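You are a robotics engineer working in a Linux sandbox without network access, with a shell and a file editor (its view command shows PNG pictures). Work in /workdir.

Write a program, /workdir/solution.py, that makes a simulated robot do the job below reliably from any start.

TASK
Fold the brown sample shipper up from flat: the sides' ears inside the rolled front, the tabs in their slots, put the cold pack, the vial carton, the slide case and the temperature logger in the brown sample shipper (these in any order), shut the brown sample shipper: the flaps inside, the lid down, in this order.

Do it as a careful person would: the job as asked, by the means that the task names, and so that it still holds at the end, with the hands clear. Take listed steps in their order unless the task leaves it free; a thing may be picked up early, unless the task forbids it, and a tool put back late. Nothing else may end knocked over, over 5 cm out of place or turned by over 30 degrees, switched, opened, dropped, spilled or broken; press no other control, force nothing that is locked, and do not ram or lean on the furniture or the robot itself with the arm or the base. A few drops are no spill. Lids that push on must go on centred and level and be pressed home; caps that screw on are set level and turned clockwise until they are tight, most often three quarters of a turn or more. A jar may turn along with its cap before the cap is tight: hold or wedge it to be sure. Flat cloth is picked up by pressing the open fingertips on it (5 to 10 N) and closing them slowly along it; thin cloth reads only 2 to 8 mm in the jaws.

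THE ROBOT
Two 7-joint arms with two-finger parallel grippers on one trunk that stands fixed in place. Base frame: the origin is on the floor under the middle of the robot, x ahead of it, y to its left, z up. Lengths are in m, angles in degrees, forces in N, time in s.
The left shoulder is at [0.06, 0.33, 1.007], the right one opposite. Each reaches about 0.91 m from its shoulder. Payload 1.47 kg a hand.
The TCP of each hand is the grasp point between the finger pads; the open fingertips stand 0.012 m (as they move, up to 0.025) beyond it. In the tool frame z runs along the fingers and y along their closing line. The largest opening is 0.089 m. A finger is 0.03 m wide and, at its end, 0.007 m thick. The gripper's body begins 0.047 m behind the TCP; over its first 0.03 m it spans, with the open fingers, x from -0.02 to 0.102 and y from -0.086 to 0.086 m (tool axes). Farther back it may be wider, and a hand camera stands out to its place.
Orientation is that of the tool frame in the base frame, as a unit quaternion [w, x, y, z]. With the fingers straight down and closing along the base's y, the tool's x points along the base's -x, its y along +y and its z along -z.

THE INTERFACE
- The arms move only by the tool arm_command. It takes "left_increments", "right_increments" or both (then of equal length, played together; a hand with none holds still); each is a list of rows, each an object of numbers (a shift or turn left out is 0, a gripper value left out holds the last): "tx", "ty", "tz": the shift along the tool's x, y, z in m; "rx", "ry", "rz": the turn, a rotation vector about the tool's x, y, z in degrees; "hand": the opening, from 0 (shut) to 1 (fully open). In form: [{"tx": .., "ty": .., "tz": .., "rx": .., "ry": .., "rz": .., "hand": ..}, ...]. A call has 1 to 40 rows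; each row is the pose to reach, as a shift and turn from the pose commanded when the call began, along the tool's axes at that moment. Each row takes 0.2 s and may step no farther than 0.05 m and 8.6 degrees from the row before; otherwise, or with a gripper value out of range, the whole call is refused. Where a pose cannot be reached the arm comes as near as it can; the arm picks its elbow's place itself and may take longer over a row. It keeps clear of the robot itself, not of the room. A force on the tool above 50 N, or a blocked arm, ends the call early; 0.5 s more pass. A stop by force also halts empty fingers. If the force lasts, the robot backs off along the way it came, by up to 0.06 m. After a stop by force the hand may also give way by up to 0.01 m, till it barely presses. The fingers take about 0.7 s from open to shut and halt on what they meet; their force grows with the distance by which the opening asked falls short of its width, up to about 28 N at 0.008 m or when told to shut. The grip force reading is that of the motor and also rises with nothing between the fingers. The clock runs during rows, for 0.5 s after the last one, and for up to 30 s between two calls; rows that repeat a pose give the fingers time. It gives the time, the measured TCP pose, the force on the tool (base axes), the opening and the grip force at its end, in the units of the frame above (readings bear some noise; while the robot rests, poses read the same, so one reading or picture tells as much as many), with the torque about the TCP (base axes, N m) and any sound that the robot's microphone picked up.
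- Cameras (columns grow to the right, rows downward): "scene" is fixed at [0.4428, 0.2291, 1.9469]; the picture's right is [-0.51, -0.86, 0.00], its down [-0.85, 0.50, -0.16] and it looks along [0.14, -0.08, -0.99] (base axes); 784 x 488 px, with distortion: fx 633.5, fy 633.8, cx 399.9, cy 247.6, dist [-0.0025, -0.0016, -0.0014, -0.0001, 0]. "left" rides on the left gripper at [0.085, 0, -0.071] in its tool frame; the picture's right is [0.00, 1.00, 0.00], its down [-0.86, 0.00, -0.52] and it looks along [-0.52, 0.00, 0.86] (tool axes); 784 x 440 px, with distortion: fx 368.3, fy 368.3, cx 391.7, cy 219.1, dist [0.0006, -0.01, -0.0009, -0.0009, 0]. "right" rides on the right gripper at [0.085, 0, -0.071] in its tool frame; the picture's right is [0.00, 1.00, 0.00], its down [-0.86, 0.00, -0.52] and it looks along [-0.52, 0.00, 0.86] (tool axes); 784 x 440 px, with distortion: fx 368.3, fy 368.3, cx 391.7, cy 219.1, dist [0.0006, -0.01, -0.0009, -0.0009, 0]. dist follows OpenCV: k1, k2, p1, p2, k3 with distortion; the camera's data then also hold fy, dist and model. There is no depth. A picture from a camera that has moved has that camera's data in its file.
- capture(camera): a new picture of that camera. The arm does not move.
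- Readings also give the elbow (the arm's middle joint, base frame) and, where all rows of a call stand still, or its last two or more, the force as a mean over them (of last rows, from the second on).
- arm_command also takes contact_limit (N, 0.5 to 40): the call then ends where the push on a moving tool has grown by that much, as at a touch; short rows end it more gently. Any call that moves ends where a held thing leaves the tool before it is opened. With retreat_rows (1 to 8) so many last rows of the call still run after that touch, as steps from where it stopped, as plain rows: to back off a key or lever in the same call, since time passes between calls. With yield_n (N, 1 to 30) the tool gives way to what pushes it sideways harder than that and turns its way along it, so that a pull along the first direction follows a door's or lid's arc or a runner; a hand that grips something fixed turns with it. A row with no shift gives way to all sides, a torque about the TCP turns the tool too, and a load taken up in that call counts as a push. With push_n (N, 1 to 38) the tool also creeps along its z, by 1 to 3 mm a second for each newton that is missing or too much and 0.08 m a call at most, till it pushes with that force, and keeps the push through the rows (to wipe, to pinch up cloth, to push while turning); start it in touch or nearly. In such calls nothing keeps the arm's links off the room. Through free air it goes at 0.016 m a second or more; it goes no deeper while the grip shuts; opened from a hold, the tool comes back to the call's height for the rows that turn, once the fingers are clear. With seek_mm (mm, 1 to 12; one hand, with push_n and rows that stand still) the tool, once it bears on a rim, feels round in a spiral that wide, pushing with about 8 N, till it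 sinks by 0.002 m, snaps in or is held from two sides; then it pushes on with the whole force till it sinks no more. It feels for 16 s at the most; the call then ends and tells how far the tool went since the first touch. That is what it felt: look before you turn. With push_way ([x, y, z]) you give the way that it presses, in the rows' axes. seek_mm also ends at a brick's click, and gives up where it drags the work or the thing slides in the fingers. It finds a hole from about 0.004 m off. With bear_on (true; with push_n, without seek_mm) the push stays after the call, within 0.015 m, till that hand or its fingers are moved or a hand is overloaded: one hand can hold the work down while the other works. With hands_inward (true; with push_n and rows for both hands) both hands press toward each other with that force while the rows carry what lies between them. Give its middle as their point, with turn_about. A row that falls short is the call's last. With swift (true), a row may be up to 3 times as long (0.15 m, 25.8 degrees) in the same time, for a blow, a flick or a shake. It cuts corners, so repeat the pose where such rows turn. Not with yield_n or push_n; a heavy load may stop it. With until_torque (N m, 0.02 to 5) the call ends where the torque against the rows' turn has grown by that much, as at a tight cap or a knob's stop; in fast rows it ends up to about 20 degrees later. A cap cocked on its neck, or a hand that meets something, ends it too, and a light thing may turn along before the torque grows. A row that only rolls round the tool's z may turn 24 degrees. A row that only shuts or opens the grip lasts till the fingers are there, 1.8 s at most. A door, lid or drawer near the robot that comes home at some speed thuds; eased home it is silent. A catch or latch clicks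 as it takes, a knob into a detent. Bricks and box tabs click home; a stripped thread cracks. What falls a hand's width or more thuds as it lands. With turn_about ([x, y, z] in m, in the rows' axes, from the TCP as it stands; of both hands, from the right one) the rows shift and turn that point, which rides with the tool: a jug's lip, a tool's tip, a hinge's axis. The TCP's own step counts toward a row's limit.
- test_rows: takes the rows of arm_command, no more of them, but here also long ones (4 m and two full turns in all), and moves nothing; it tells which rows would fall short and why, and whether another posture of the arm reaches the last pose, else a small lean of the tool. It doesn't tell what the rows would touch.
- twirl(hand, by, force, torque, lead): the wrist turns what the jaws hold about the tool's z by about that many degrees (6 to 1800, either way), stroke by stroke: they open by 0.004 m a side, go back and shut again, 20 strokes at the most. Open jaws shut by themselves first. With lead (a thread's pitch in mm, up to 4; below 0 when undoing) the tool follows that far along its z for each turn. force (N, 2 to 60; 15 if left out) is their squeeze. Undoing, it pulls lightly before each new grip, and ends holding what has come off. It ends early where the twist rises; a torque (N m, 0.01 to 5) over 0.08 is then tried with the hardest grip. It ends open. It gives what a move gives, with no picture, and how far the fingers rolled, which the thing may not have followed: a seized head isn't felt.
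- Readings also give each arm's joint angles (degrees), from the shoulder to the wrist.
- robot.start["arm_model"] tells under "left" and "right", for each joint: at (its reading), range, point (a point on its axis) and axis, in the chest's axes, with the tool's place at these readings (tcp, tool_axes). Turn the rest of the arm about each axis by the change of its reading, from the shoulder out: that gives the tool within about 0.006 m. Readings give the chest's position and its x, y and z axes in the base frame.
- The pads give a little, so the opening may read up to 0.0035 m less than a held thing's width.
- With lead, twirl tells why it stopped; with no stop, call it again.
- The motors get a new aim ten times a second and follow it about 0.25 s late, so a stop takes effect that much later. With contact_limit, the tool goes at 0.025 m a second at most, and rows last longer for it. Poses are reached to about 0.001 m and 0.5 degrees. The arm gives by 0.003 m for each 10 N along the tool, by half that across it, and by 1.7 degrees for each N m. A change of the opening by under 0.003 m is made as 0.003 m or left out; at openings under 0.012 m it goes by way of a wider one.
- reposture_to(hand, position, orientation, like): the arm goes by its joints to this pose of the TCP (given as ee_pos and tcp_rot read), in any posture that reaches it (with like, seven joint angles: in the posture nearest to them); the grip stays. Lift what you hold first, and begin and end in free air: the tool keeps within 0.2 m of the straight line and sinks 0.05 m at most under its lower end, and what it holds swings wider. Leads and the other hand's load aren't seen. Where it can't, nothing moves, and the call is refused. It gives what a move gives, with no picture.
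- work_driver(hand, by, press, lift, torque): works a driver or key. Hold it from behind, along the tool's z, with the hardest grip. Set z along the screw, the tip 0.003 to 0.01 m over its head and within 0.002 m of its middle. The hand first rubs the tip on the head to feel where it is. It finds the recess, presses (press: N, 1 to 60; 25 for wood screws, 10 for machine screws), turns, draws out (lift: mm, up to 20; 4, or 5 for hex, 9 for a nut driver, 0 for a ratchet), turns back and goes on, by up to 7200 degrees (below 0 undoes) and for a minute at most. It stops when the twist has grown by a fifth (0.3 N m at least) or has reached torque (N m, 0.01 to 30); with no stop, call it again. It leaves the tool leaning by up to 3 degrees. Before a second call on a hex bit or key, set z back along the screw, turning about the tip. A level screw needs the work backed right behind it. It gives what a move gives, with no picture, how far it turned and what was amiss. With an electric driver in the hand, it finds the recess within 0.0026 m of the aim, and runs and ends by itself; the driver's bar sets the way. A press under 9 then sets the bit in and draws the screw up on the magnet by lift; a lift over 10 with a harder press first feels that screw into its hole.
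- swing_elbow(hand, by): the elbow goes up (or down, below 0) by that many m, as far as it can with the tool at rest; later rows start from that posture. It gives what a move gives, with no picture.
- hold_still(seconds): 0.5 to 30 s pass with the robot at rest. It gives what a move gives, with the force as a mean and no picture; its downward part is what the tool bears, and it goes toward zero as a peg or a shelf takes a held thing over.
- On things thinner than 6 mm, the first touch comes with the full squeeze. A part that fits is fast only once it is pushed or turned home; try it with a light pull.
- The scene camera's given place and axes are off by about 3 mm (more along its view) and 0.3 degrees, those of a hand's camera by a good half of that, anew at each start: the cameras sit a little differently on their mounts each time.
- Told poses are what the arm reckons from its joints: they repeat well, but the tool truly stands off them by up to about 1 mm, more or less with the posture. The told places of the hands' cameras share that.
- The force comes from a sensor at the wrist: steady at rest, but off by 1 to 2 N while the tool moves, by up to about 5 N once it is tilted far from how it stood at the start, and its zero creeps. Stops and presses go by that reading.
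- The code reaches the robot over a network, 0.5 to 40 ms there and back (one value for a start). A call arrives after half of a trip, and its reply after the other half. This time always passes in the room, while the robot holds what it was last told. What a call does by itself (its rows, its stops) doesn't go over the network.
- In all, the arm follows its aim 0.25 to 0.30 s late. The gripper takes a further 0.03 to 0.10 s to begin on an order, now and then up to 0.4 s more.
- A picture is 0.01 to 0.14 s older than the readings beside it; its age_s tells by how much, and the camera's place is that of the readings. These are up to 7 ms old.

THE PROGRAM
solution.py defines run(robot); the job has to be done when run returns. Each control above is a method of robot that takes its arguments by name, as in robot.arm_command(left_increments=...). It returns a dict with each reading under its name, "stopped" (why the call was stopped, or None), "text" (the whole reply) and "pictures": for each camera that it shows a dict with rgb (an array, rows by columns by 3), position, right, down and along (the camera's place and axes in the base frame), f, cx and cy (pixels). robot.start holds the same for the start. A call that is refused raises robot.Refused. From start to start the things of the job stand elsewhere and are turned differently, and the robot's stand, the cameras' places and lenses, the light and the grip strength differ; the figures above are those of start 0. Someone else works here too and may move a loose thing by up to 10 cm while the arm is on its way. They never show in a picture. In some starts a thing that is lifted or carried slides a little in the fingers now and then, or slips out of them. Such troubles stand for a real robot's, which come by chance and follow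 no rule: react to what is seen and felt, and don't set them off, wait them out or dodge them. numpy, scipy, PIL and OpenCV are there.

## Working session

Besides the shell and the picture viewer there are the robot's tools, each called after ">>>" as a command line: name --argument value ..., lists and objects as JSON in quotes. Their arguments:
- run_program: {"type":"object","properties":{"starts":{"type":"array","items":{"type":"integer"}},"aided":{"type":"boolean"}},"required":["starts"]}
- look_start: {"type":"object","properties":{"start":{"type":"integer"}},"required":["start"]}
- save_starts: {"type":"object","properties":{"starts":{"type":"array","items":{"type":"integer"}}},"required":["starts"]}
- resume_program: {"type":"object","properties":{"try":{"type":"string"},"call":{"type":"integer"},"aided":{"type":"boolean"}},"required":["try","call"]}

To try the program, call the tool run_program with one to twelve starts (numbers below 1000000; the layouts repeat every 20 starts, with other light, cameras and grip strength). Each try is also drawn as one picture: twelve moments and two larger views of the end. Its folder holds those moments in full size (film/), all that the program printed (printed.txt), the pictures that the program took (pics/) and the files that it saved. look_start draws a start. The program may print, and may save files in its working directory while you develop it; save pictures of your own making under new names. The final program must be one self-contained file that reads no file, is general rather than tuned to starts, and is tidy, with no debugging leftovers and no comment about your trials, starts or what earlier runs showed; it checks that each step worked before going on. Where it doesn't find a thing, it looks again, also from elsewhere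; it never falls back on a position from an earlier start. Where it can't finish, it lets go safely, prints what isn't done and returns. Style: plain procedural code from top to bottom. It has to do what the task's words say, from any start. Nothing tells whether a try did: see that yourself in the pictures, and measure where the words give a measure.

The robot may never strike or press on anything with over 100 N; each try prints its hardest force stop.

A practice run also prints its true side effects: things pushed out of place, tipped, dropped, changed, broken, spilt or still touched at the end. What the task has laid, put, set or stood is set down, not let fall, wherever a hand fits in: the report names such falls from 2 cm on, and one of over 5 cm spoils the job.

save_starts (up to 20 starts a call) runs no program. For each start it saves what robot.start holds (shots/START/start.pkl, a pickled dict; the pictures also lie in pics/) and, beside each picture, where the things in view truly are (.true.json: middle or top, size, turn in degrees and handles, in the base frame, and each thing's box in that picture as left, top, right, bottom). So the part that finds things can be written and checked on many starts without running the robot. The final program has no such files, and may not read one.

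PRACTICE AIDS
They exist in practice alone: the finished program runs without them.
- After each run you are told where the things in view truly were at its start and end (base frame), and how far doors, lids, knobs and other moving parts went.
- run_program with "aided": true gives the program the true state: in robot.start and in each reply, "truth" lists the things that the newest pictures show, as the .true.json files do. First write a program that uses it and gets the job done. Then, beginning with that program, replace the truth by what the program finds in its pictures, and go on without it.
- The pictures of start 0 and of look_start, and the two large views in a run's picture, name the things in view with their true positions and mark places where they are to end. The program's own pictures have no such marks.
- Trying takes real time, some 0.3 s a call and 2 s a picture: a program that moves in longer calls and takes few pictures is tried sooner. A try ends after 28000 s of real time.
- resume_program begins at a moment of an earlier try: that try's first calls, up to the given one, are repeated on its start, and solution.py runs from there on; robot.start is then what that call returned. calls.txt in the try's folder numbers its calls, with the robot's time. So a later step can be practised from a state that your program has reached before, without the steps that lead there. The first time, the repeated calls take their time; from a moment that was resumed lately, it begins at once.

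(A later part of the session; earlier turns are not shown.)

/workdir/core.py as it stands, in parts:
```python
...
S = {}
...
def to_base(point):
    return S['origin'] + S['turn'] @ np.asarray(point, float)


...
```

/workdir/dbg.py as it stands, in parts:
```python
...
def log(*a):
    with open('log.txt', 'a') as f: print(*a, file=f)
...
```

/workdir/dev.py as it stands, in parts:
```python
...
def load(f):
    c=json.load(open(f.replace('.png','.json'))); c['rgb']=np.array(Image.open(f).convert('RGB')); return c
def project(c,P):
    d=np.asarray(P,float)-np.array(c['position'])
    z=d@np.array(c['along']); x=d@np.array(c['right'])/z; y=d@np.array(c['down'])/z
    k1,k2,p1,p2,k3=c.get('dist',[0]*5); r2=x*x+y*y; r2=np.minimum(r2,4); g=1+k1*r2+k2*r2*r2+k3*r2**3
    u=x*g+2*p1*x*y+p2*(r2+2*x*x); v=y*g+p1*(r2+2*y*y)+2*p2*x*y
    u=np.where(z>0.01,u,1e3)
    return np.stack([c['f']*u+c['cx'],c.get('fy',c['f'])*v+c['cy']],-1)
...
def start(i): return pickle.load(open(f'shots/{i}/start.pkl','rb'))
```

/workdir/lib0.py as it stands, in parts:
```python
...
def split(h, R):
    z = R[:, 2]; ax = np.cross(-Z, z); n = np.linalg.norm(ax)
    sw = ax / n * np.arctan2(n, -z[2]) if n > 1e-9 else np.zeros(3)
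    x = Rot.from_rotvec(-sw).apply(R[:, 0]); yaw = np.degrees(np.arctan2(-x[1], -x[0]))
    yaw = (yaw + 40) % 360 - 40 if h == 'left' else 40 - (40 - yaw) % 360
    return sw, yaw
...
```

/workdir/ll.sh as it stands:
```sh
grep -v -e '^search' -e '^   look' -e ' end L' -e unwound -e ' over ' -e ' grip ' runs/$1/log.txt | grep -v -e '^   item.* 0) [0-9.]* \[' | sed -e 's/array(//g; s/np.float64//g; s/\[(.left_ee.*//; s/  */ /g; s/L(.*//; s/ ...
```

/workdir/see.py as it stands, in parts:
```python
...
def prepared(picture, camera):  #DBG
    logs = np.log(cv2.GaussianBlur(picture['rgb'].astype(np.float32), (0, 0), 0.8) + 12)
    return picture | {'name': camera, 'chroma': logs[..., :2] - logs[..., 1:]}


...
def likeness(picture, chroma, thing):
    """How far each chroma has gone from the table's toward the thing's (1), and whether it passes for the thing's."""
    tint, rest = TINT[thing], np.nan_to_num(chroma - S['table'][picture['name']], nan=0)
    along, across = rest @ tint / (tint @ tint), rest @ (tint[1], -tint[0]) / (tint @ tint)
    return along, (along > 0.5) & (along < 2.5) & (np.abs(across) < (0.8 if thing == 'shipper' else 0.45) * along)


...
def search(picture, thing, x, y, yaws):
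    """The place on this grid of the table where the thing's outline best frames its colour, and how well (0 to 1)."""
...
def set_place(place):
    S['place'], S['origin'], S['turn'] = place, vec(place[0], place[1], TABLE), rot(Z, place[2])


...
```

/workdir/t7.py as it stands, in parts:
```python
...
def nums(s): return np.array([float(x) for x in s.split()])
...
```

```bash
cd /workdir && ls runs | grep -e 051 -e 050; awk '/ g [0-9]/,/ up /' runs/051_start*/log.txt | sed -e 's/  */ /g; s/\([0-9]\.[0-9]\)[0-9]\{5,\}/\1/g' | cut -c1-150 | head -14; cat jt.py; python3 jt.py 057_start100 left 338 362 0 | head -20; grep -h -e "^lean" -e " pressed" runs/05[237]_start*/log.txt | sed -e 's/  */ /g' | cut -c1-120 | paste - - | head -0; for f in runs/05[237]_start*; do echo -n "$(basename $f) "; grep -m2 -e "^lean" -e " pressed" $f/log.txt | sed -e 's/  */ /g; s/LS=[0-9]* //; s/RS=[0-9]* //; s/[LR]Fe=[0-9]* //g' | tr '\n' ' ' | cut -c1-110; echo " n=$(grep -c ' pressed \[' $f/log.txt)"; done
```

```text
050_start20
051_start20
333.6 g 19.9 20.1 L(1 0 6) R(-2 1 7) WT=20 IW=138
lean 10 0 24
 EXTRA 351.4 {'heard': 'click, click'}
352.1 pressed [-64.9 -83.6 47.9] L(1 1 24) R(0 -0 0) LS=89 RS=89 RFe=90 RBe=90 WT=80 IW=100
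353.2 shut [-64.9 -83.6 48. ] 9.5 L(1 1 24) R(-1 -2 0) 
354.5 light [-64.9 -83.5 48. ] 11.5 2 L(1 1 24) R(-0 1 0) 
359.7 home [-65. -82.8 46.3] L(2 0 37) R(-0 1 -0) WT=94 IW=87
369.6 up L(1 0 -0) R(-1 0 -1) FW=89 WT=92 | (-0 3) 0.8 
import json, sys, numpy as np
np.set_printoptions(precision=0, suppress=True, linewidth=200)
run, hand, t0, t1 = sys.argv[1], sys.argv[2], float(sys.argv[3]), float(sys.argv[4])
thr = float(sys.argv[5]) if len(sys.argv) > 5 else 15
last = None
for l in open('runs/%s/log.jsonl' % run):
    r = json.loads(l)
    if t0 <= r['t'] <= t1:
        j = np.array(r[hand + '_joint angles'])
        if last is None or np.abs(j - last).max() > thr:
            print('%6.1f' % r['t'], np.array(r[hand + '_ee_pos']) * 1000, j, 'elb', np.array(r[hand + '_elbow']) * 1000, 'F', np.array(r[hand + '_ft_force']), 'aim', np.array(r['aim_' + hand][0]))
            last = j
 338.0 [581. 363. 904.] [  7.  14. -12. 111.   4.  56.  84.] elb [ 180.  325. 1279.] F [1. 0. 6.] aim [582. 363. 901.]
 338.7 [581. 363. 904.] [  7.  14. -12. 111.   4.  56.  84.] elb [ 180.  325. 1279.] F [0. 0. 6.] aim [582. 363. 901.]
 340.8 [580. 362. 907.] [  8.  13. -12. 111.   3.  56.  84.] elb [ 178.  325. 1280.] F [ 1. -0.  1.] aim [581. 363. 907.]
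 341.8 [580. 363. 954.] [  8.  10. -12. 107.   3.  63.  85.] elb [ 164.  327. 1286.] F [-0.  0. -1.] aim [581. 363. 954.]
 351.0 [ 550.  445. 1004.] [ -82.   53.  101.  101.  -52.   92. -157.] elb [ 142.  550. 1190.] F [-0. -0. -0.] aim [ 552.  446. 1005.]
 353.6 [511. 202. 936.] [ -89.   56.  107.  153. -120.   51.  -76.] elb [ 115.  563. 1184.] F [-1. 16.  5.] aim [508. 195. 934.]
 355.7 [507. 194. 933.] [ -88.   56.  106.  153. -120.   50.  -77.] elb [ 118.  562. 1184.] F [-0.  0. -1.] aim [508. 195. 934.]
 356.8 [506. 192. 925.] [ -87.   56.  105.  154. -122.   50.  -75.] elb [ 123.  561. 1184.] F [ 0.  0. -0.] aim [507. 193. 926.]
 358.0 [505. 190. 922.] [ -86.   55.  105.  154. -123.   51.  -73.] elb [ 126.  559. 1185.] F [-2.  3. 10.] aim [505. 190. 918.]
 359.2 [505. 189. 922.] [ -86.   55.  104.  154. -124.   52.  -72.] elb [ 128.  559. 1185.] F [-2.  7. 24.] aim [503. 188. 910.]
 360.1 [505. 188. 922.] [ -85.   55.  104.  154. -125.   52.  -71.] elb [ 129.  557. 1186.] F [-3. 10. 30.] aim [502. 186. 906.]
 361.9 [505. 188. 922.] [ -85.   55.  104.  154. -125.   52.  -71.] elb [ 129.  557. 1186.] F [-3. 10. 29.] aim [502. 186. 906.]
052_start22 lean 10 0 0 342.3 pressed [-64.3 -83.4 49.3] L(1 4 24) R(1 -2 0) WT=69 IW=109 
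 n=1
052_start27 lean 10 0 0 349.3 pressed [-65.3 -84.6 47.2] L(1 4 23) R(0 -1 -1) WT=82 IW=98 
 n=1
052_start28 lean 10 0 0 334.6 pressed [-64.9 -83.4 47.4] L(-1 1 23) R(0 0 -0) WT=80 IW=100 | (2 3) 0.1  
 n=1
052_start29 lean 10 0 0 377.6 pressed [-64.7 -84. 47.8] L(1 2 23) R(-1 1 1) WT=81 IW=99 | (2 3) 1.3  
 n=1
052_start30 lean 10 0 4 356.0 pressed [-64.6 -83.1 47.7] L(1 0 21) R(-0 -1 0) WT=80 IW=100 | (-1 3) 1.0  
 n=1
052_start31 lean 10 0 0 339.8 pressed [-65.1 -84. 47.9] L(0 0 23) R(1 -1 -0) WT=80 IW=100 | (-2 3) 1.0  
 n=1
052_start32 lean 10 0 0 334.5 pressed [-64.5 -84.1 47.4] L(0 2 23) R(0 -0 -0) WT=81 IW=99 | (-0 3) 0.0 1 
 n=1
052_start34 lean 10 0 0 343.8 pressed [-65. -83.7 47.4] L(0 1 24) R(1 -2 0) WT=81 IW=99 
 n=1
053_start68 lean 10 0 0 335.4 pressed [-65.2 -83.6 47.2] L(-1 1 23) R(0 1 -0) WT=81 IW=100 | (1 3) 0.0 1 
 n=1
053_start69 lean 10 0 0 347.0 pressed [-64.2 -84.7 48.8] L(-1 2 23) R(1 0 -0) RBe=92 WT=80 IW=100 | (-3 3) 0.3 1 
 n=1
053_start71 lean 10 0 0 382.6 pressed [-64.9 -85.1 48.2] L(-1 2 23) R(2 -1 -0) WT=81 IW=99 | (-1 3) 1.4 1 
 n=1
053_start75 lean 10 0 0 350.1 pressed [-64.7 -83.3 47. ] L(-1 2 22) R(0 -3 0) WT=81 IW=100 
 n=1
053_start76 lean 10 0 0 355.1 pressed [-65.4 -82.4 47. ] L(-0 1 23) R(1 -2 -0) WT=70 IW=109 
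 n=1
053_start77 lean 10 0 0 346.9 pressed [-64.8 -83.7 47.8] L(1 -0 24) R(0 -1 -0) WT=80 IW=100 
 n=1
053_start78 lean 10 0 0 352.1 pressed [-65.5 -84.6 47.8] L(1 1 24) R(-0 -1 0) WT=80 IW=100 | (-3 3) 0.8  
 n=1
053_start79 lean 10 0 0 340.3 pressed [-64.9 -84.7 47.7] L(-1 3 26) R(0 -1 -0) WT=80 IW=100 | (-1 3) 1.5 1 
 n=1
057_start100 lean 10 0 24 360.1 pressed [-66.3 -92.3 45.5] L(-3 10 30) R(2 -1 -0) WT=55 IW=121 | (4 -4) 3.8 2 
 n=11
057_start101 lean 10 0 10 365.2 pressed [-64.9 -83.4 48.2] L(2 1 24) R(1 -1 0) RBe=90 WT=80 IW=100 | (-1 3) 1.0 1 
 n=1
057_start103 lean 10 0 0 345.3 pressed [-66.2 -81.9 47.6] L(-1 -1 28) R(-0 2 2) RBe=90 WT=82 IW=98 | (-0 3) 0.7  
 n=1
057_start104 lean 20 8 0 346.4 pressed [-65.7 -83.5 47.2] L(2 2 23) R(1 -2 -1) LBe=91 RBe=92 WT=70 IW=109 
 n=1
057_start105 lean 10 0 0 350.4 pressed [-65.7 -84.7 47.9] L(-2 2 24) R(1 -2 -2) RBe=89 WT=82 IW=98 | (-0 3) 0.5  
 n=1
057_start113 lean 10 0 0 337.4 pressed [-65.5 -83.3 47.2] L(-2 -1 23) R(0 -3 1) WT=70 IW=108 
 n=1
```

```bash
cd /workdir && cat lid.py
```

```text
def side_pose(side, v, high, gap, tilt=0):
    """The right fingers astride a side; tilt turns them with the shipper about its front edge."""
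    R = rot(U, 30) @ axes(-W, -V)
    return pose(vec(0, -93, 0) + rot(U, tilt) @ (vec(76.5 * side, 93 + v, 28) - high * R[:, 2]), rot(U, tilt) @ R, (0, 0, tip_z(3)), gap)


def take_side(side, v):
    move({'right': [in_reach('right', side_pose(side, v, 100, 26)), side_pose(side, v, 35, 26), side_pose(side, v, 0, 26)]})
    move({'right': side_pose(side, v, 0, 0)})
    st('side', opening('right'))  #DBG
    if not 1 < opening('right') < 6:
        raise Trouble('the side is not in the fingers')


def slide_shipper(x, y):
    """Draws the shipper by its near side to this place, square to the robot."""
    if np.abs(S['place'] - (x, y, 0)).max() > 8:
        take_side(-1, 0)
        set_place(vec(x, y, 0))
        move({'right': side_pose(-1, 0, 0, 0)}, step=15, turn=2)
        move({'right': side_pose(-1, 0, 0, 26)})
        move({'right': in_reach('right', side_pose(-1, 0, 70, 26))})
        st('slid')  #DBG


def slide_for_creases():
    """The lid's end comes to lie where the base lay, so that the hand has free room around it."""
    x, y, _ = S['home']
    nearer = np.clip(x - 540, 0, 40)
    slide_shipper(x - nearer, max(y - 245, -100) if nearer < 30 else -100)


def slide_for_shutting():
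    """The far wing comes within reach of the upright right hand."""
    x = S['place'][0]
    slide_shipper(x, -100 if x < 520 else -160)


def crease_near_wing():
    hold('right', 25, 215, -V, 40, 29)
    air('left', ((-130, 260, 200), -U))
    raise_panel('near wing', (30, 60), 'left', flat_panel(-71.5, 235, -U, 37), 96, 0)
    air('left', ((-50, 330, 130), -U))
    let_go('right', 100)


def crease_far_wing():
    lifter, sv = far_lifter(248)
    hold(OTHER[lifter], -15, 260 - 15 * sv, -sv * V, 40, 29)
    air(lifter, ((110, 260 + 110 * sv, 130), -U))
    raise_panel('far wing', (30, 60), lifter, flat_panel(71.5, 260 + 12 * sv, U, 37, rot(U, -30 * sv) @ axes(-W, -U)), 96, 0)
    air(lifter, ((60, 260 + 110 * sv, 130), -U))
    let_go(OTHER[lifter], 100)


def crease_flap():
    hold('right', 0, 195, -V, 40, 29)
    air('left', ((0, 380, 130), V))
    raise_panel('flap', (80, 115), 'left', flat_panel(0, 309.5, V, 36), 170, 5)
    let_go('right', 100)


def lid_axes(a):
    """The lid's hinge, its direction and its outer normal when it has swung by a from flat."""
    wall = min(90, max(0.6 * a, a - 11))
    return vec(0, 91.5 + 45 * cosd(wall), 1.5 + 45 * sind(wall)), vec(0, cosd(a), sind(a)), vec(0, sind(a), -cosd(a))


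def lid_pose(a):
    """The shut left fingers behind the lid."""
    hinge, along, normal = lid_axes(a)
    R = rot(U, -42) @ axes(-W, -V)
    if a < 50:
        return pose(hinge + 173 * along + 1.5 * normal, R, TIP + vec(15, 0, -22), 0)
    return pose(hinge + 151 * along + normal * (1.5 + 15 * abs(R[:, 0] @ normal)), R, TIP, 0)


def straddle_pose(a, edge, depth, push=0):
    """One left finger on the lid, the other beside its near wing: edge out from the middle and depth under the lid."""
    hinge, along, normal = lid_axes(a)
    lean = np.degrees(np.arcsin((depth + 1.5) / OPEN))
    R = rot(U, np.clip(a - 180, -46, -27)) @ rot(V, -lean) @ axes(-W, -V)
    point = hinge + 136 * along + (OPEN * cosd(lean) - edge) * U + normal * (1.5 + 15 * abs(R[:, 0] @ normal) - push)
    return pose(point, R, (0, np.sign(R[0, 1]) * OPEN / 2, tip_z(OPEN)), OPEN)


def far_wing_pose(a, edge, depth):
    """The shut right fingers beside the far wing: edge out from the middle and depth under the lid."""
    hinge, along, normal = lid_axes(a)
    R = rot(V, 3) @ axes(-W, U)
    deepest = min(R @ vec(0, y * side, z) @ normal for side in (-1, 1) for y, z in ((5, 0), (12, -7)))
    return pose(hinge + 122 * along + edge * U - normal * (depth + deepest), R, NOSE, 0)


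def get_under_lid():
    """Tips the shipper so that the left fingers get under the flat lid, and lifts the lid's end."""
    take_side(1, 15)
    R = rot(U, -40) @ axes(-W, -V)
    move({'left': [pose((0, 360, 120), R, TIP, 0), pose((0, 345, 13), R, TIP, 0)]})
    move({'right': side_pose(1, 15, 0, 0, 7)}, step=6, turn=2)
    move({'left': pose((0, 295, 13), R, TIP, 0)}, step=15)
    move({'right': side_pose(1, 15, 0, 0), 'left': lid_pose(12)}, step=6, turn=2)
    move({'right': side_pose(1, 15, 0, 16)})
    move({'right': side_pose(1, -45, 0, 16)}, step=20)
    move({'right': side_pose(1, -45, 0, 0)})
    st('regrip')  #DBG
    move({'left': [lid_pose(a) for a in (20, 30, 40, 49)]}, step=20)


def get_behind_lid():
    take_side(1, -45)
    p, R, _ = lid_pose(50)
    move({'left': [(p + S['turn'] @ by, R, 0) for by in (vec(0, 80, 70), vec(0, 60, 0))]})


def swing_lid():
    """Swings the lid over till it is half shut, and brings a finger beside each wing."""
    move({'left': [lid_pose(a) for a in (60, 70, 80, 90, 100)]}, step=20)
    move({'left': [straddle_pose(105, 110, -1.5), straddle_pose(110, 110, -1.5), straddle_pose(120, 105, 35), straddle_pose(134, 105, 35)]}, step=15)
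    st('lid')  #DBG
    wait(3)
    move({'right': side_pose(1, -45, 0, 20)})
    move({'right': side_pose(1, -45, 40, 20)}, step=15)
    move({'right': [in_reach('right', shifted('right', (65, -10, 10), 0)), in_reach('right', far_wing_pose(134, 118, 35), FULL_REACH), far_wing_pose(134, 105, 35)]})
    st('free')  #DBG


def tuck_wings():
    """Squeezes both wings square between the hands and lowers the lid till the sides have caught them."""
    def both(a, edge, depth, squeeze):
        return {'left': straddle_pose(a, edge - 3 - squeeze, depth), 'right': far_wing_pose(a, edge - squeeze, depth)}

    for fold, squeeze in ((46, 0), (57, 0.5), (68, 1), (79, 2), (90, 3)):
        move(both(134, 71.5 + 37 * cosd(fold) + 1.5 * sind(fold), 6 + 37 * sind(fold), squeeze), step=3)
        st('fold', fold)  #DBG
    for squeeze in (6.5, 9, 12):
        move(both(134, 73, 43, squeeze), step=4)
        st('squeeze', squeeze)  #DBG
        zero = force('left')
        for a in (137, 140, 144, 148, 153):
            move(both(a, 73, 43, squeeze), step=8)
            st('lower', a)  #DBG
            if force('left')[2] - zero[2] > 6:
                break
        else:
            move(both(153, 88, 43, 0), step=5)
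            st('off')  #DBG
            move({'right': in_reach('right', shifted('right', (15, 0, 60)))})
            park('right')
            return
    raise Trouble('the wings do not go inside')


def press_lid():
    """Presses the lid down till it is flush; it must get there with little force."""
    zero = force('left')
    for a, push in ((158, 0), (163, 0), (168, 0), (172, 0), (176, 0), (180, 0), (180, 3), (180, 6)):
        move({'left': straddle_pose(a, 92, 15, push)}, step=6)
        st('lid', a, push)  #DBG
        if force('left')[2] - zero[2] > (12 if a < 180 else 8 + 3 * push):
            raise Trouble('the lid does not go down')
    wait(4)
    let_go('left', 100)


def lid_state():
    """How the lid stands in new pictures."""
    for state, back, lid in (('caught', (85, 92), (55, 75, 92)), ('raised', (35, 55, 75), (5, 35)), ('flat', (0, 15), (0, 10))):
        S['folds'] |= {'back': back, 'lid': lid}
        if shipper_found():
            return state
    raise Trouble('the lid does not look as it should')


def shut_lid():
    state = lid_state() if 'lid' in S['folds'] else 'flat'
    log('lid is', state)  #DBG
    S['folds'] |= {'back': (0, 45, 90), 'lid': (0, 45, 90)}
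    if state == 'caught':
        p, R, _ = straddle_pose(150, 92, 15)
        move({'left': [(p + 70 * Z, R, OPEN), (p, R, OPEN)]})
    else:
        if state == 'flat':
            get_under_lid()
        else:
            get_behind_lid()
        swing_lid()
        tuck_wings()
    press_lid()
    S['folds'] |= {name: (90,) for name in S['folds']}
```

```bash
cd /workdir && cat > j3.py <<'E'
import json, sys, re, glob, numpy as np
np.set_printoptions(precision=0, suppress=True, linewidth=200)
for d in sorted(glob.glob('runs/05[1237]_start*')):
    L=open(d+'/log.txt').read()
    tg=float(re.search(r'([\d.]+) g \d',L).group(1)); tp=float(re.search(r'([\d.]+) pressed \[',L).group(1))
    R=[json.loads(l) for l in open(d+'/log.jsonl')]
    R=[r for r in R if tg<r['t']<=tp+.05]
    a=R[2]; b=R[3]
    f=max(np.linalg.norm(r['left_ft_force'][:2]) for r in R[2:5])
    print(d[5:],np.array(a['left_joint angles']),np.array(b['left_joint angles']),'dt %.1f'%(a['t']-R[1]['t']),'F %.0f'%f,'dev %.0f'%np.linalg.norm(np.array(b['left_ee_pos'])*1000-b['aim_left'][0]))
E
python3 j3.py; python3 - <<'E'
import pickle
s=pickle.load(open('/workdir/shots/0/start.pkl','rb'))
print([j['range'] for j in s['arm_model']['left']['joints']] if 'joints' in s['arm_model']['left'] else str(s['arm_model']['left'])[:900])
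E
```

```text
051_start20 [ -80.   58.  103.   99.  -56.   96. -155.] [ -85.   64.  105.  153. -121.   57.  -81.] dt 9.2 F 1 dev 1
052_start22 [  41.  -31.  -23.  137.  -12.   72. -148.] [ 32. -13.  18. 144. -36.  28. -90.] dt 8.0 F 2 dev 1
052_start27 [  44.  -37.  -24.  140.  -15.   74. -128.] [ 39.  -4.   9. 134. -42.  39. -75.] dt 7.9 F 1 dev 1
052_start28 [  89.  -28.  -63.  121.  -26.   74. -175.] [  77.  -34.  -32.  161.  -46.   22. -125.] dt 8.1 F 1 dev 0
052_start29 [  14.   -4.   -4.  116.   -0.   69. -175.] [  10.   -6.   30.  140.  -24.   16. -121.] dt 8.0 F 1 dev 1
052_start30 [  76.  -13.  -78.  113.  -14.   70. -174.] [  52.  -13.  -31.  147.  -44.   15. -115.] dt 8.4 F 0 dev 2
052_start31 [  44.  -43.  -30.  142.  -21.   78. -161.] [  44.  -38.   10.  166.  -22.   26. -112.] dt 8.0 F 1 dev 0
052_start32 [  48.  -43.  -25.  143.  -17.   77. -134.] [ 41. -13.  14. 144. -39.  35. -80.] dt 7.9 F 1 dev 1
052_start34 [ 108.  -64.  -68.  111.  -57.   99. -156.] [ 107.  -70.  -66.  154.  -84.   61. -108.] dt 9.1 F 1 dev 1
053_start68 [  86.  -27.  -61.  122.  -25.   74. -175.] [  75.  -33.  -30.  161.  -44.   22. -125.] dt 8.2 F 1 dev 1
053_start69 [  24.   -4.  -14.  115.   -1.   69. -175.] [  21.   -5.   19.  140.  -26.   17. -120.] dt 8.0 F 0 dev 1
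053_start71 [  43.  -40.  -29.  141.  -19.   76. -164.] [  42.  -38.   12.  166.  -18.   24. -117.] dt 8.0 F 1 dev 1
053_start75 [  78.  -31.  -68.  119.  -29.   76. -176.] [  64.  -37.  -38.  161.  -50.   24. -126.] dt 8.1 F 1 dev 1
053_start76 [  85.  -33.  -72.  116.  -32.   77. -176.] [  70.  -39.  -44.  161.  -53.   26. -127.] dt 8.4 F 0 dev 2
053_start77 [ -62.   52.  102.  104.  -50.   90. -160.] [ -66.   50.  110.  146.  -77.   44. -110.] dt 8.9 F 1 dev 0
053_start78 [  46.  -56.  -32.  147.  -26.   86. -139.] [ 45. -31.   7. 159. -35.  34. -88.] dt 8.0 F 1 dev 1
053_start79 [  33.  -22.  -34.  129.  -13.   70. -175.] [  29.  -27.    2.  160.  -22.   17. -126.] dt 8.0 F 0 dev 1
057_start100 [ -82.   53.  101.  101.  -52.   92. -157.] [ -89.   56.  107.  153. -120.   51.  -76.] dt 9.2 F 16 dev 8
057_start101 [ -76.   61.  106.  102.  -58.   98. -148.] [-74.  62. 106. 144. -99.  59. -92.] dt 9.2 F 1 dev 1
057_start103 [ 103.  -70.  -65.  110.  -61.  104. -162.] [  96.  -86.  -63.  160.  -83.   70. -120.] dt 9.2 F 0 dev 2
057_start104 [  13.    0.   -1.  110.    0.   69. -150.] [ 19.  14.  19. 117. -68.  26. -62.] dt 8.0 F 2 dev 1
057_start105 [ -55.   26.   76.   98.  -27.   77. -175.] [ -81.   18.  113.  142.  -43.   17. -131.] dt 8.2 F 1 dev 1
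057_start113 [  57.  -42.  -49.  133.  -31.   80. -175.] [  56.  -62.  -23.  176.  -40.   37. -130.] dt 8.8 F 1 dev 1
{'at': [75.19, -35.45, -29.93, 109.81, -17.11, 101.23, -133.42], 'range': [[-175.0, 175.0], [-116.0, 118.0], [-175.0, 175.0], [-3.0, 181.0], [-175.0, 175.0], [-95.0, 178.0], [-175.0, 175.0]], 'point': [[0.06, 0.33, 0.0], [0.06, 0.33, 0.0], [0.0166, 0.4943, 0.2387], [0.0514, 0.4651, 0.2651], [0.2888, 0.2475, 0.4051], [0.2888, 0.2475, 0.4051], [0.341, 0.1921, 0.3082]], 'axis': [[0.0, 0.0, -1.0], [0.9668, 0.2556, 0.0], [0.1482, -0.5607, -0.8147], [0.734, 0.6145, -0.2893], [-0.6738, 0.7122, -0.1968], [0.7265, 0.6871, -0.001], [-0.0007, 0.0022, 1.0]], 'slides': [False, False, False, False, False, False, False], 'tcp': [0.3412, 0.1918, 0.1584], 'tool_axes': [[-1.0, 0.0002, -0.0007], [0.0002, 1.0, -0.0022], [0.0007, -0.0022, -1.0]]}
```

```bash
cd /workdir && awk '/^424.5 g/,0' runs/057_start100/log.txt | grep -v -e '^search' -e ' roll ' -e ' sq ' -e unwound -e ' shut ' -e ' light '| sed -e 's/  */ /g; s/\([0-9]\.[0-9]\)[0-9]\{5,\}/\1/g' | cut -c1-130 | head -24; python3 - <<'E'
import json,numpy as np
np.set_printoptions(precision=0, suppress=True, linewidth=200)
for l in open('runs/057_start100/log.jsonl'):
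    r=json.loads(l)
    if 353<r['t']<356 or 424<r['t']<446: print(r['t'],np.array(r['left_ee_pos'])*1000,np.array(r['left_ft_force']),np.array(r['right_ft_force']))
print()
for l in open('runs/057_start104/log.jsonl'):
    r=json.loads(l)
    if 949<r['t']<960: print(r['t'],np.array(r['left_ee_pos'])*1000,np.array(r['left_joint angles']),np.array(r['left_elbow'])*1000,'R',np.array(r['right_ee_pos'])*1000,np.array(r['right_joint angles']))
E
```

```text
424.5 g 9.2 21.2 L(0 -0 6) R(2 -3 0) FW=91 WT=56 IW=122
lean 10 8 26
445.6 pressed [-64.7 -92.1 42.6] L(-3 9 29) R(2 -0 0) LS=88 RS=88 LBe=93 RBe=90 | (3 -9) 2.5 1
450.0 pressed [-64.2 -93.1 42.3] L(-1 10 32) R(-1 -1 -0) | (2 -10) 3.5 1
454.5 pressed [-63.6 -94.4 42.2] L(-5 13 43) R(1 -2 -0) WT=56 IW=120 | (2 -10) 3.5 1
459.8 pressed [-63.4 -95.4 41.7] L(-1 9 38) R(-1 -1 -0) | (3 -12) 3.5 1
474.6 up L(-0 -0 -0) R(0 -0 -0) LS=80 RS=78 FW=52 WT=32 IW=77 | (-6 16) 2.5 
TROUBLE the tabs did not click home [('left_ee_pos', [0.3311, 0.3289, 1.1296]), ('left_joint angles', [-113.6, 53.6, 146.8, 120.8,
474.6 end L(-0 -0 -0) R(0 -0 -0) LS=80 RS=78 LFe=88 RFe=86? LBe=93 RBe=90? FW=52 WT=32 IW=77 BW=-1? LID=0? LW=1? RW=0? FL=0? | (-6
 look [584.9 289. 13.3] err [-1.1 1. 0.3] n 91 [158, 181, 0] stray [0, 0, 0] call 301
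 STOP stopped in row 3 (right hand): the held thing left the tool; the commanded pose is now the
530.4 g 9.2 21.2 L(-0 0 4) R(1 -2 -0) FW=91 WT=56 IW=122
lean 10 8 28
551.2 pressed [-63.4 -92.4 42.6] L(2 8 26) R(1 -0 0) LS=90 RS=90 LBe=93 RBe=90 WT=54 | (2 -11) 2.7 1
555.9 pressed [-64.3 -94.6 41.9] L(-2 12 36) R(3 0 0) WT=54 | (-0 -11) 3.7 1
560.5 pressed [-63.8 -95.7 41.6] L(-1 11 40) R(-1 -1 0) | (-1 -12) 4.7 1
565.0 pressed [-63.9 -97.1 41.4] L(0 10 40) R(2 -2 2) | (-2 -12) 4.7 1
580.3 up L(0 -0 -1) R(1 0 -1) LS=80 RS=78 LFe=87 FW=52 WT=32 IW=77 | (-7 15) 1.7 
TROUBLE the tabs did not click home [('left_ee_pos', [0.3297, 0.3298, 1.1292]), ('left_joint angles', [74.8, -58.6, -34.7, 120.4, 
580.3 end L(0 -0 -1) R(1 0 -1) LS=80 RS=78 LFe=87 RFe=86? LBe=93 RBe=90 FW=52 WT=32 IW=77 BW=0? LID=0? LW=1? RW=0? FL=0? | (-7 15)
 look [574. 303.5 15.3] err [-1. 1.5 0.3] n 94 [158, 181, 0] stray [0, 0, 0] call 363
623.9 g 9.9 21.3 L(0 -0 6) R(0 -2 -0) FW=91 WT=54 IW=124
lean 10 8 30
644.7 pressed [-62.4 -95.2 42.9] L(5 8 26) R(1 -0 2) LS=89 RS=89 RBe=90 IW=121 | (1 -12) 4.7 
353.6 [511. 202. 936.] [-1. 16.  5.] [  1. -12.   5.]
355.7 [507. 194. 933.] [-0.  0. -1.] [ 0.  0. -0.]
424.5 [579. 359. 904.] [ 0. -0.  6.] [ 2. -2.  0.]
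425.2 [579. 359. 907.] [-0.  0.  1.] [ 0. -0.  1.]
426.2 [579. 359. 953.] [ 0.  0. -1.] [ 1. -0.  0.]
435.6 [ 534.  434. 1004.] [ 0. -1. -0.] [ 1. -0. -0.]
438.3 [533. 185. 931.] [-2. 11.  2.] [  2. -11.   0.]
440.8 [532. 179. 931.] [ 0.  0. -0.] [1. 0. 0.]
441.9 [531. 176. 923.] [ 0.  0. -0.] [1. 0. 0.]
443.7 [531. 174. 918.] [1. 1. 6.] [ 1. -0.  0.]
444.8 [532. 173. 917.] [-4.  7. 24.] [ 2. -0.  0.]
445.6 [532. 172. 917.] [-5.  8. 29.] [2. 0. 0.]

949.5 [ 540. -194.  949.] [ 88.  37. -45.  98.  42.  18. -60.] [ 103.  126. 1219.] R [ 656. -196.  941.] [ 21.  32. -12.  77.   7.  74.   8.]
951.0 [ 520. -194.  949.] [ 92.  35. -47. 102.  41.  17. -58.] [  91.  131. 1227.] R [ 677. -195.  939.] [ 19.  37. -11.  69.   8.  77.   8.]
952.1 [ 520. -194.  949.] [ 92.  35. -47. 102.  41.  17. -58.] [  91.  131. 1227.] R [ 667. -199. 1000.] [ 19.  34. -11.  64.   7.  85.   8.]
952.9 [ 520. -194.  949.] [ 92.  35. -47. 102.  41.  17. -58.] [  91.  131. 1227.] R [ 667. -199. 1000.] [ 19.  34. -11.  64.   7.  85.   8.]
956.1 [ 499. -222.  966.] [ 98.  37. -51. 101.  36.  17. -54.] [  73.  125. 1222.] R [ 475. -263. 1071.] [ 16. -12.  -6. 112.  -1.  79. -86.]
956.8 [ 494. -225.  964.] [ 97.  36. -49. 101.  37.  16. -55.] [  75.  127. 1224.] R [ 473. -261. 1069.] [ 16. -12.  -6. 112.  -1.  79. -86.]
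959.2 [ 484. -234.  966.] [ 99.  37. -50. 101.  36.  16. -54.] [  68.  125. 1222.] R [ 332. -326. 1128.] [  26.  -40.  -15.  123.  -10.   96. -152.]
```

```bash
cd /workdir && python3 - <<'E'
import json,numpy as np
np.set_printoptions(precision=1, suppress=True, linewidth=200)
for run,a,b in (('057_start100',339,358),('057_start100',434,442),('051_start20',333,349)):
  for l in open('runs/%s/log.jsonl'%run):
    r=json.loads(l)
    if a<r['t']<b: print(r['t'],np.array(r['left_ee_pos'])*1000,np.array(r['left_ft_force']),np.array(r['right_ee_pos'])*1000,np.array(r['aim_right'][0]),np.array(r['right_ft_force']),r['right_grip_width'])
  print()
E
ls runs/057_start100/film
```

```text
340.1 [581.2 363.  904.4] [0.2 0.2 5.8] [604.3 192.6 895.9] [605.  191.2 888.6] [ 0.1 -0.1  8.4] 0.0179
340.8 [579.9 362.5 906.9] [ 0.9 -0.1  0.9] [604.5 191.8 894.7] [605.  191.2 888.6] [-0.7 -0.8  8.2] 0.0163
341.8 [579.7 362.7 954. ] [-0.3  0.1 -0.8] [604.5 191.1 893.8] [605.  191.2 888.6] [-0.7 -2.   7.2] 0.0152
351.0 [ 549.9  445.2 1004.4] [-0.2 -0.2 -0.5] [605.4 191.4 890.8] [605.  191.2 888.6] [ 1.2 -0.7  4.2] 0.0092
353.6 [510.7 202.2 935.9] [-1.4 15.6  5.4] [610.4 185.2 890.6] [605.  191.2 888.6] [  0.7 -12.5   4.6] 0.0092
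355.7 [507.3 194.2 933.2] [-0.2  0.  -0.7] [609.9 185.1 890.1] [605.  191.2 888.6] [ 0.5  0.  -0.4] 0.0124
356.8 [505.8 192.4 925.4] [ 0.   0.2 -0.3] [610.  185.3 890.3] [605.  191.2 888.6] [ 0.7 -0.1 -0.4] 0.012

435.6 [ 533.9  434.3 1004.3] [ 0.  -0.6 -0.1] [632.9 194.2 889.8] [633.4 194.2 888.7] [ 0.8 -0.1 -0.5] 0.0092
438.3 [533.3 185.3 931.4] [-1.7 11.2  2.1] [638.8 186.7 889.6] [633.4 194.2 888.7] [  1.7 -11.    0. ] 0.0092
440.8 [532.  179.1 931.1] [ 0.1  0.1 -0.5] [639.6 184.3 889.4] [633.4 194.2 888.7] [0.9 0.2 0.2] 0.0124
441.9 [530.9 176.4 923.3] [ 0.   0.1 -0.5] [639.6 184.4 889.4] [633.4 194.2 888.7] [0.6 0.4 0. ] 0.0115

333.6 [586.4 361.7 903.9] [1.1 0.3 5.8] [607.6 191.4 894.3] [608.5 189.8 888.6] [-2.2  1.3  7.1] 0.0199
334.3 [585.8 361.3 906. ] [ 0.2 -0.2  1.5] [607.7 190.5 893.9] [608.5 189.8 888.6] [-3.   0.   7.4] 0.0185
335.3 [585.8 361.6 952.9] [ 0.4 -0.2 -0.7] [608.3 190.3 893.1] [608.5 189.8 888.6] [-2.2  0.   6.3] 0.0171
344.5 [ 555.   444.7 1003.5] [ 0.3 -0.1 -0.1] [609.4 188.8 890.3] [608.5 189.8 888.6] [-0.1  0.5  4.2] 0.0092
347.0 [511.6 194.2 932.8] [ 0.2 -0.5 -0.4] [609.2 189.4 890.7] [608.5 189.8 888.6] [-1.7  0.1  4.6] 0.0092
348.3 [511.2 193.9 932.3] [ 0.2  0.  -0.8] [608.3 190.1 888.2] [608.5 189.8 888.6] [0.3 0.2 1.3] 0.0129

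00_0s.png
01_28s.png
02_58s.png
03_99s.png
04_132s.png
05_183s.png
06_241s.png
07_325s.png
08_436s.png
09_514s.png
10_590s.png
11_662s.png
```

```bash
cd /workdir && sh ll.sh 057_start103 400 | awk '/===== 5/,0' | head -8; grep -c . runs/057_start103/log.txt; grep "NO LABEL" runs/057_start10[35]/log.txt | cut -c1-170 | sed -n '1,2p;12,13p'; cat > t9.py <<'E'
__name__='x'
exec(open('t7.py').read().split('ALL=')[0])
def pics_of(run,k):
    st=pickle.loads(ast.literal_eval(open('runs/%s/state5.txt'%run).read())); S.update(st)
    have={int(f.split('_')[0]):f for f in os.listdir('runs/%s/pics'%run) if f.endswith('.png')}
    lines=open('runs/%s/log.txt'%run).read().splitlines(); n=0
    for l in lines:
        if l.startswith('   look ['): place=nums(re.search(r'\[(.*?)\]',l).group(1))
        if 'fell to' in l: fell=nums(re.search(r'\[(.*?)\]',l).group(1)); tilt=l.split()[-1]
        if 'NO LABEL' in l:
            if n==k: break
            n+=1
    set_place(place); c=int(l.split()[-1]); c=min(x for x in have if x>=c+9 and have[x].endswith('scene.png'))
    return [prepared(dev.load('runs/%s/pics/%s'%(run,have[c+j])),have[c+j].split('_')[-1][:-4]) for j in (-7,-5,-3,-1,0)],to_base(fell),tilt
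if sys.argv[0]=='t9.py':
  ims=[]
  for run in ('057_start103','057_start105'):
    pics,true,tilt=pics_of(run,0); name='temperature logger'; row=[]
    for p in pics:
        c=dev.project(p,true/1000); s=60 if p['name']=='scene' else 130
        M=np.array([[125/s,0,125-c[0]*125/s],[0,125/s,125-c[1]*125/s]])
        im=cv2.warpAffine(p['rgb'],M,(250,250),flags=cv2.INTER_CUBIC)
        m=cv2.warpAffine(likeness(p,p['chroma'],name)[1].astype(np.uint8),M,(250,250),flags=cv2.INTER_NEAREST)
        cv2.drawContours(im,cv2.findContours(m,cv2.RETR_LIST,cv2.CHAIN_APPROX_NONE)[0],-1,(0,255,255),1)
        row.append(im)
    ims.append(np.hstack(row))
  cv2.imwrite('v/sv.png',np.vstack(ims)[...,::-1])
E
python3 t9.py
```

```text
===== 5 put the items in 369.4 
cold pack left 13.5 -286.7 0.  -0.2 -1 -0.  0 -27 38 3. -0 -1 -0. 0.0 45 39
394.1 down 45.1 -28.3 37.4 8.7 
temperature logger right 204.2 -162.3 0.  -0.3 1 0.  0 -30 -35 3. 0 1 0. 0.0 32 21
EMULATED DROP temperature logger -72
 fell to -28.2 -65.1 32.  tilt 54
TROUBLE emulated 
temperature logger right -29.2 -73.3 0.  -1 0 0. 0 0 -150 0. 0 1 0. 0.0 60 -9
252
runs/057_start103/log.txt:   item temperature logger [-19.  -72.4] err (array([  5.6, -10.3,  17. ]), 0.882, 54) 0.63 NO LABEL call 277
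runs/057_start103/log.txt:   item temperature logger [-18.4 -78.9] err (array([  3.7, -16.6,  17. ]), 0.882, 54) 0.64 NO LABEL call 300
runs/057_start105/log.txt:   item cold pack [-36.4 -58.3] err (array([-11.8,  -1.7, -23. ]), 0.883, 37) 0.79 NO LABEL call 260
runs/057_start105/log.txt:   item cold pack [-25.7 -62.3] err (array([-3., -9., -5.]), 0.883, 37) 0.74 NO LABEL call 272Traceback (most recent call last):
  File "/workdir/t9.py", line 18, in <module>
    pics,true,tilt=pics_of(run,0); name='temperature logger'; row=[]
                   ~~~~~~~^^^^^^^
  File "/workdir/t9.py", line 14, in pics_of
    return [prepared(dev.load('runs/%s/pics/%s'%(run,have[c+j])),have[c+j].split('_')[-1][:-4]) for j in (-7,-5,-3,-1,0)],to_base(fell),tilt
                                                     ~~~~^^^^^
KeyError: 280
```

View /workdir/v/sv.png

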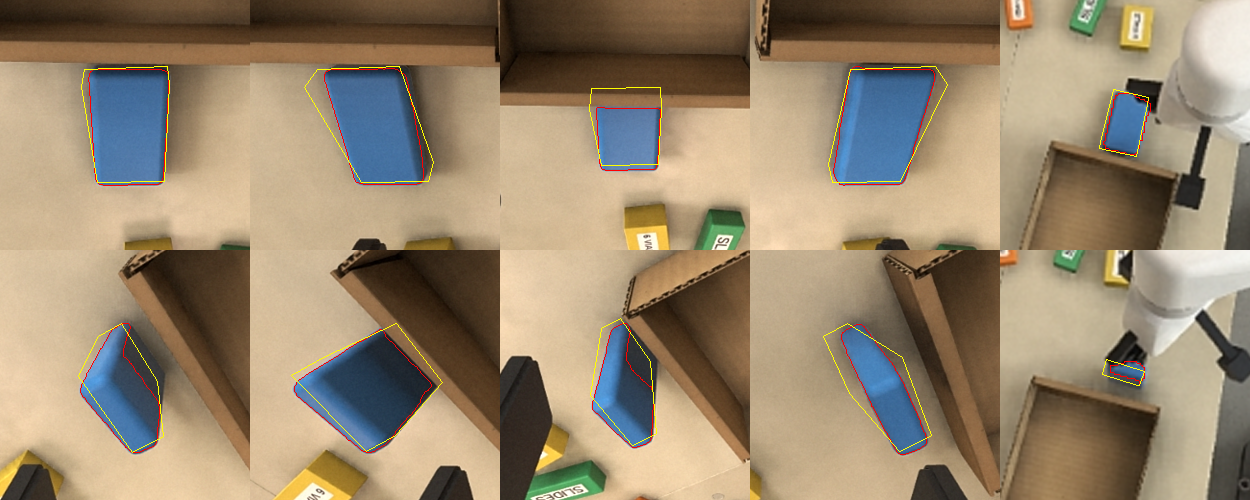

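```bash
cd /workdir && python3 - <<'E'
s=open('t9.py').read()
s=s.replace("if 'NO LABEL' in l:","if 'NO LABEL' in l and 'logger' in l:")
s=s.replace("c=min(x for x in have if x>=c+9 and have[x].endswith('scene.png'))","c=min(x for x in have if x>=c+5 and have[x].endswith('scene.png') and all(x+j in have for j in (-7,-5,-3,-1)))")
open('t9.py','w').write(s)
E
python3 t9.py
```

```text
(no output)
```

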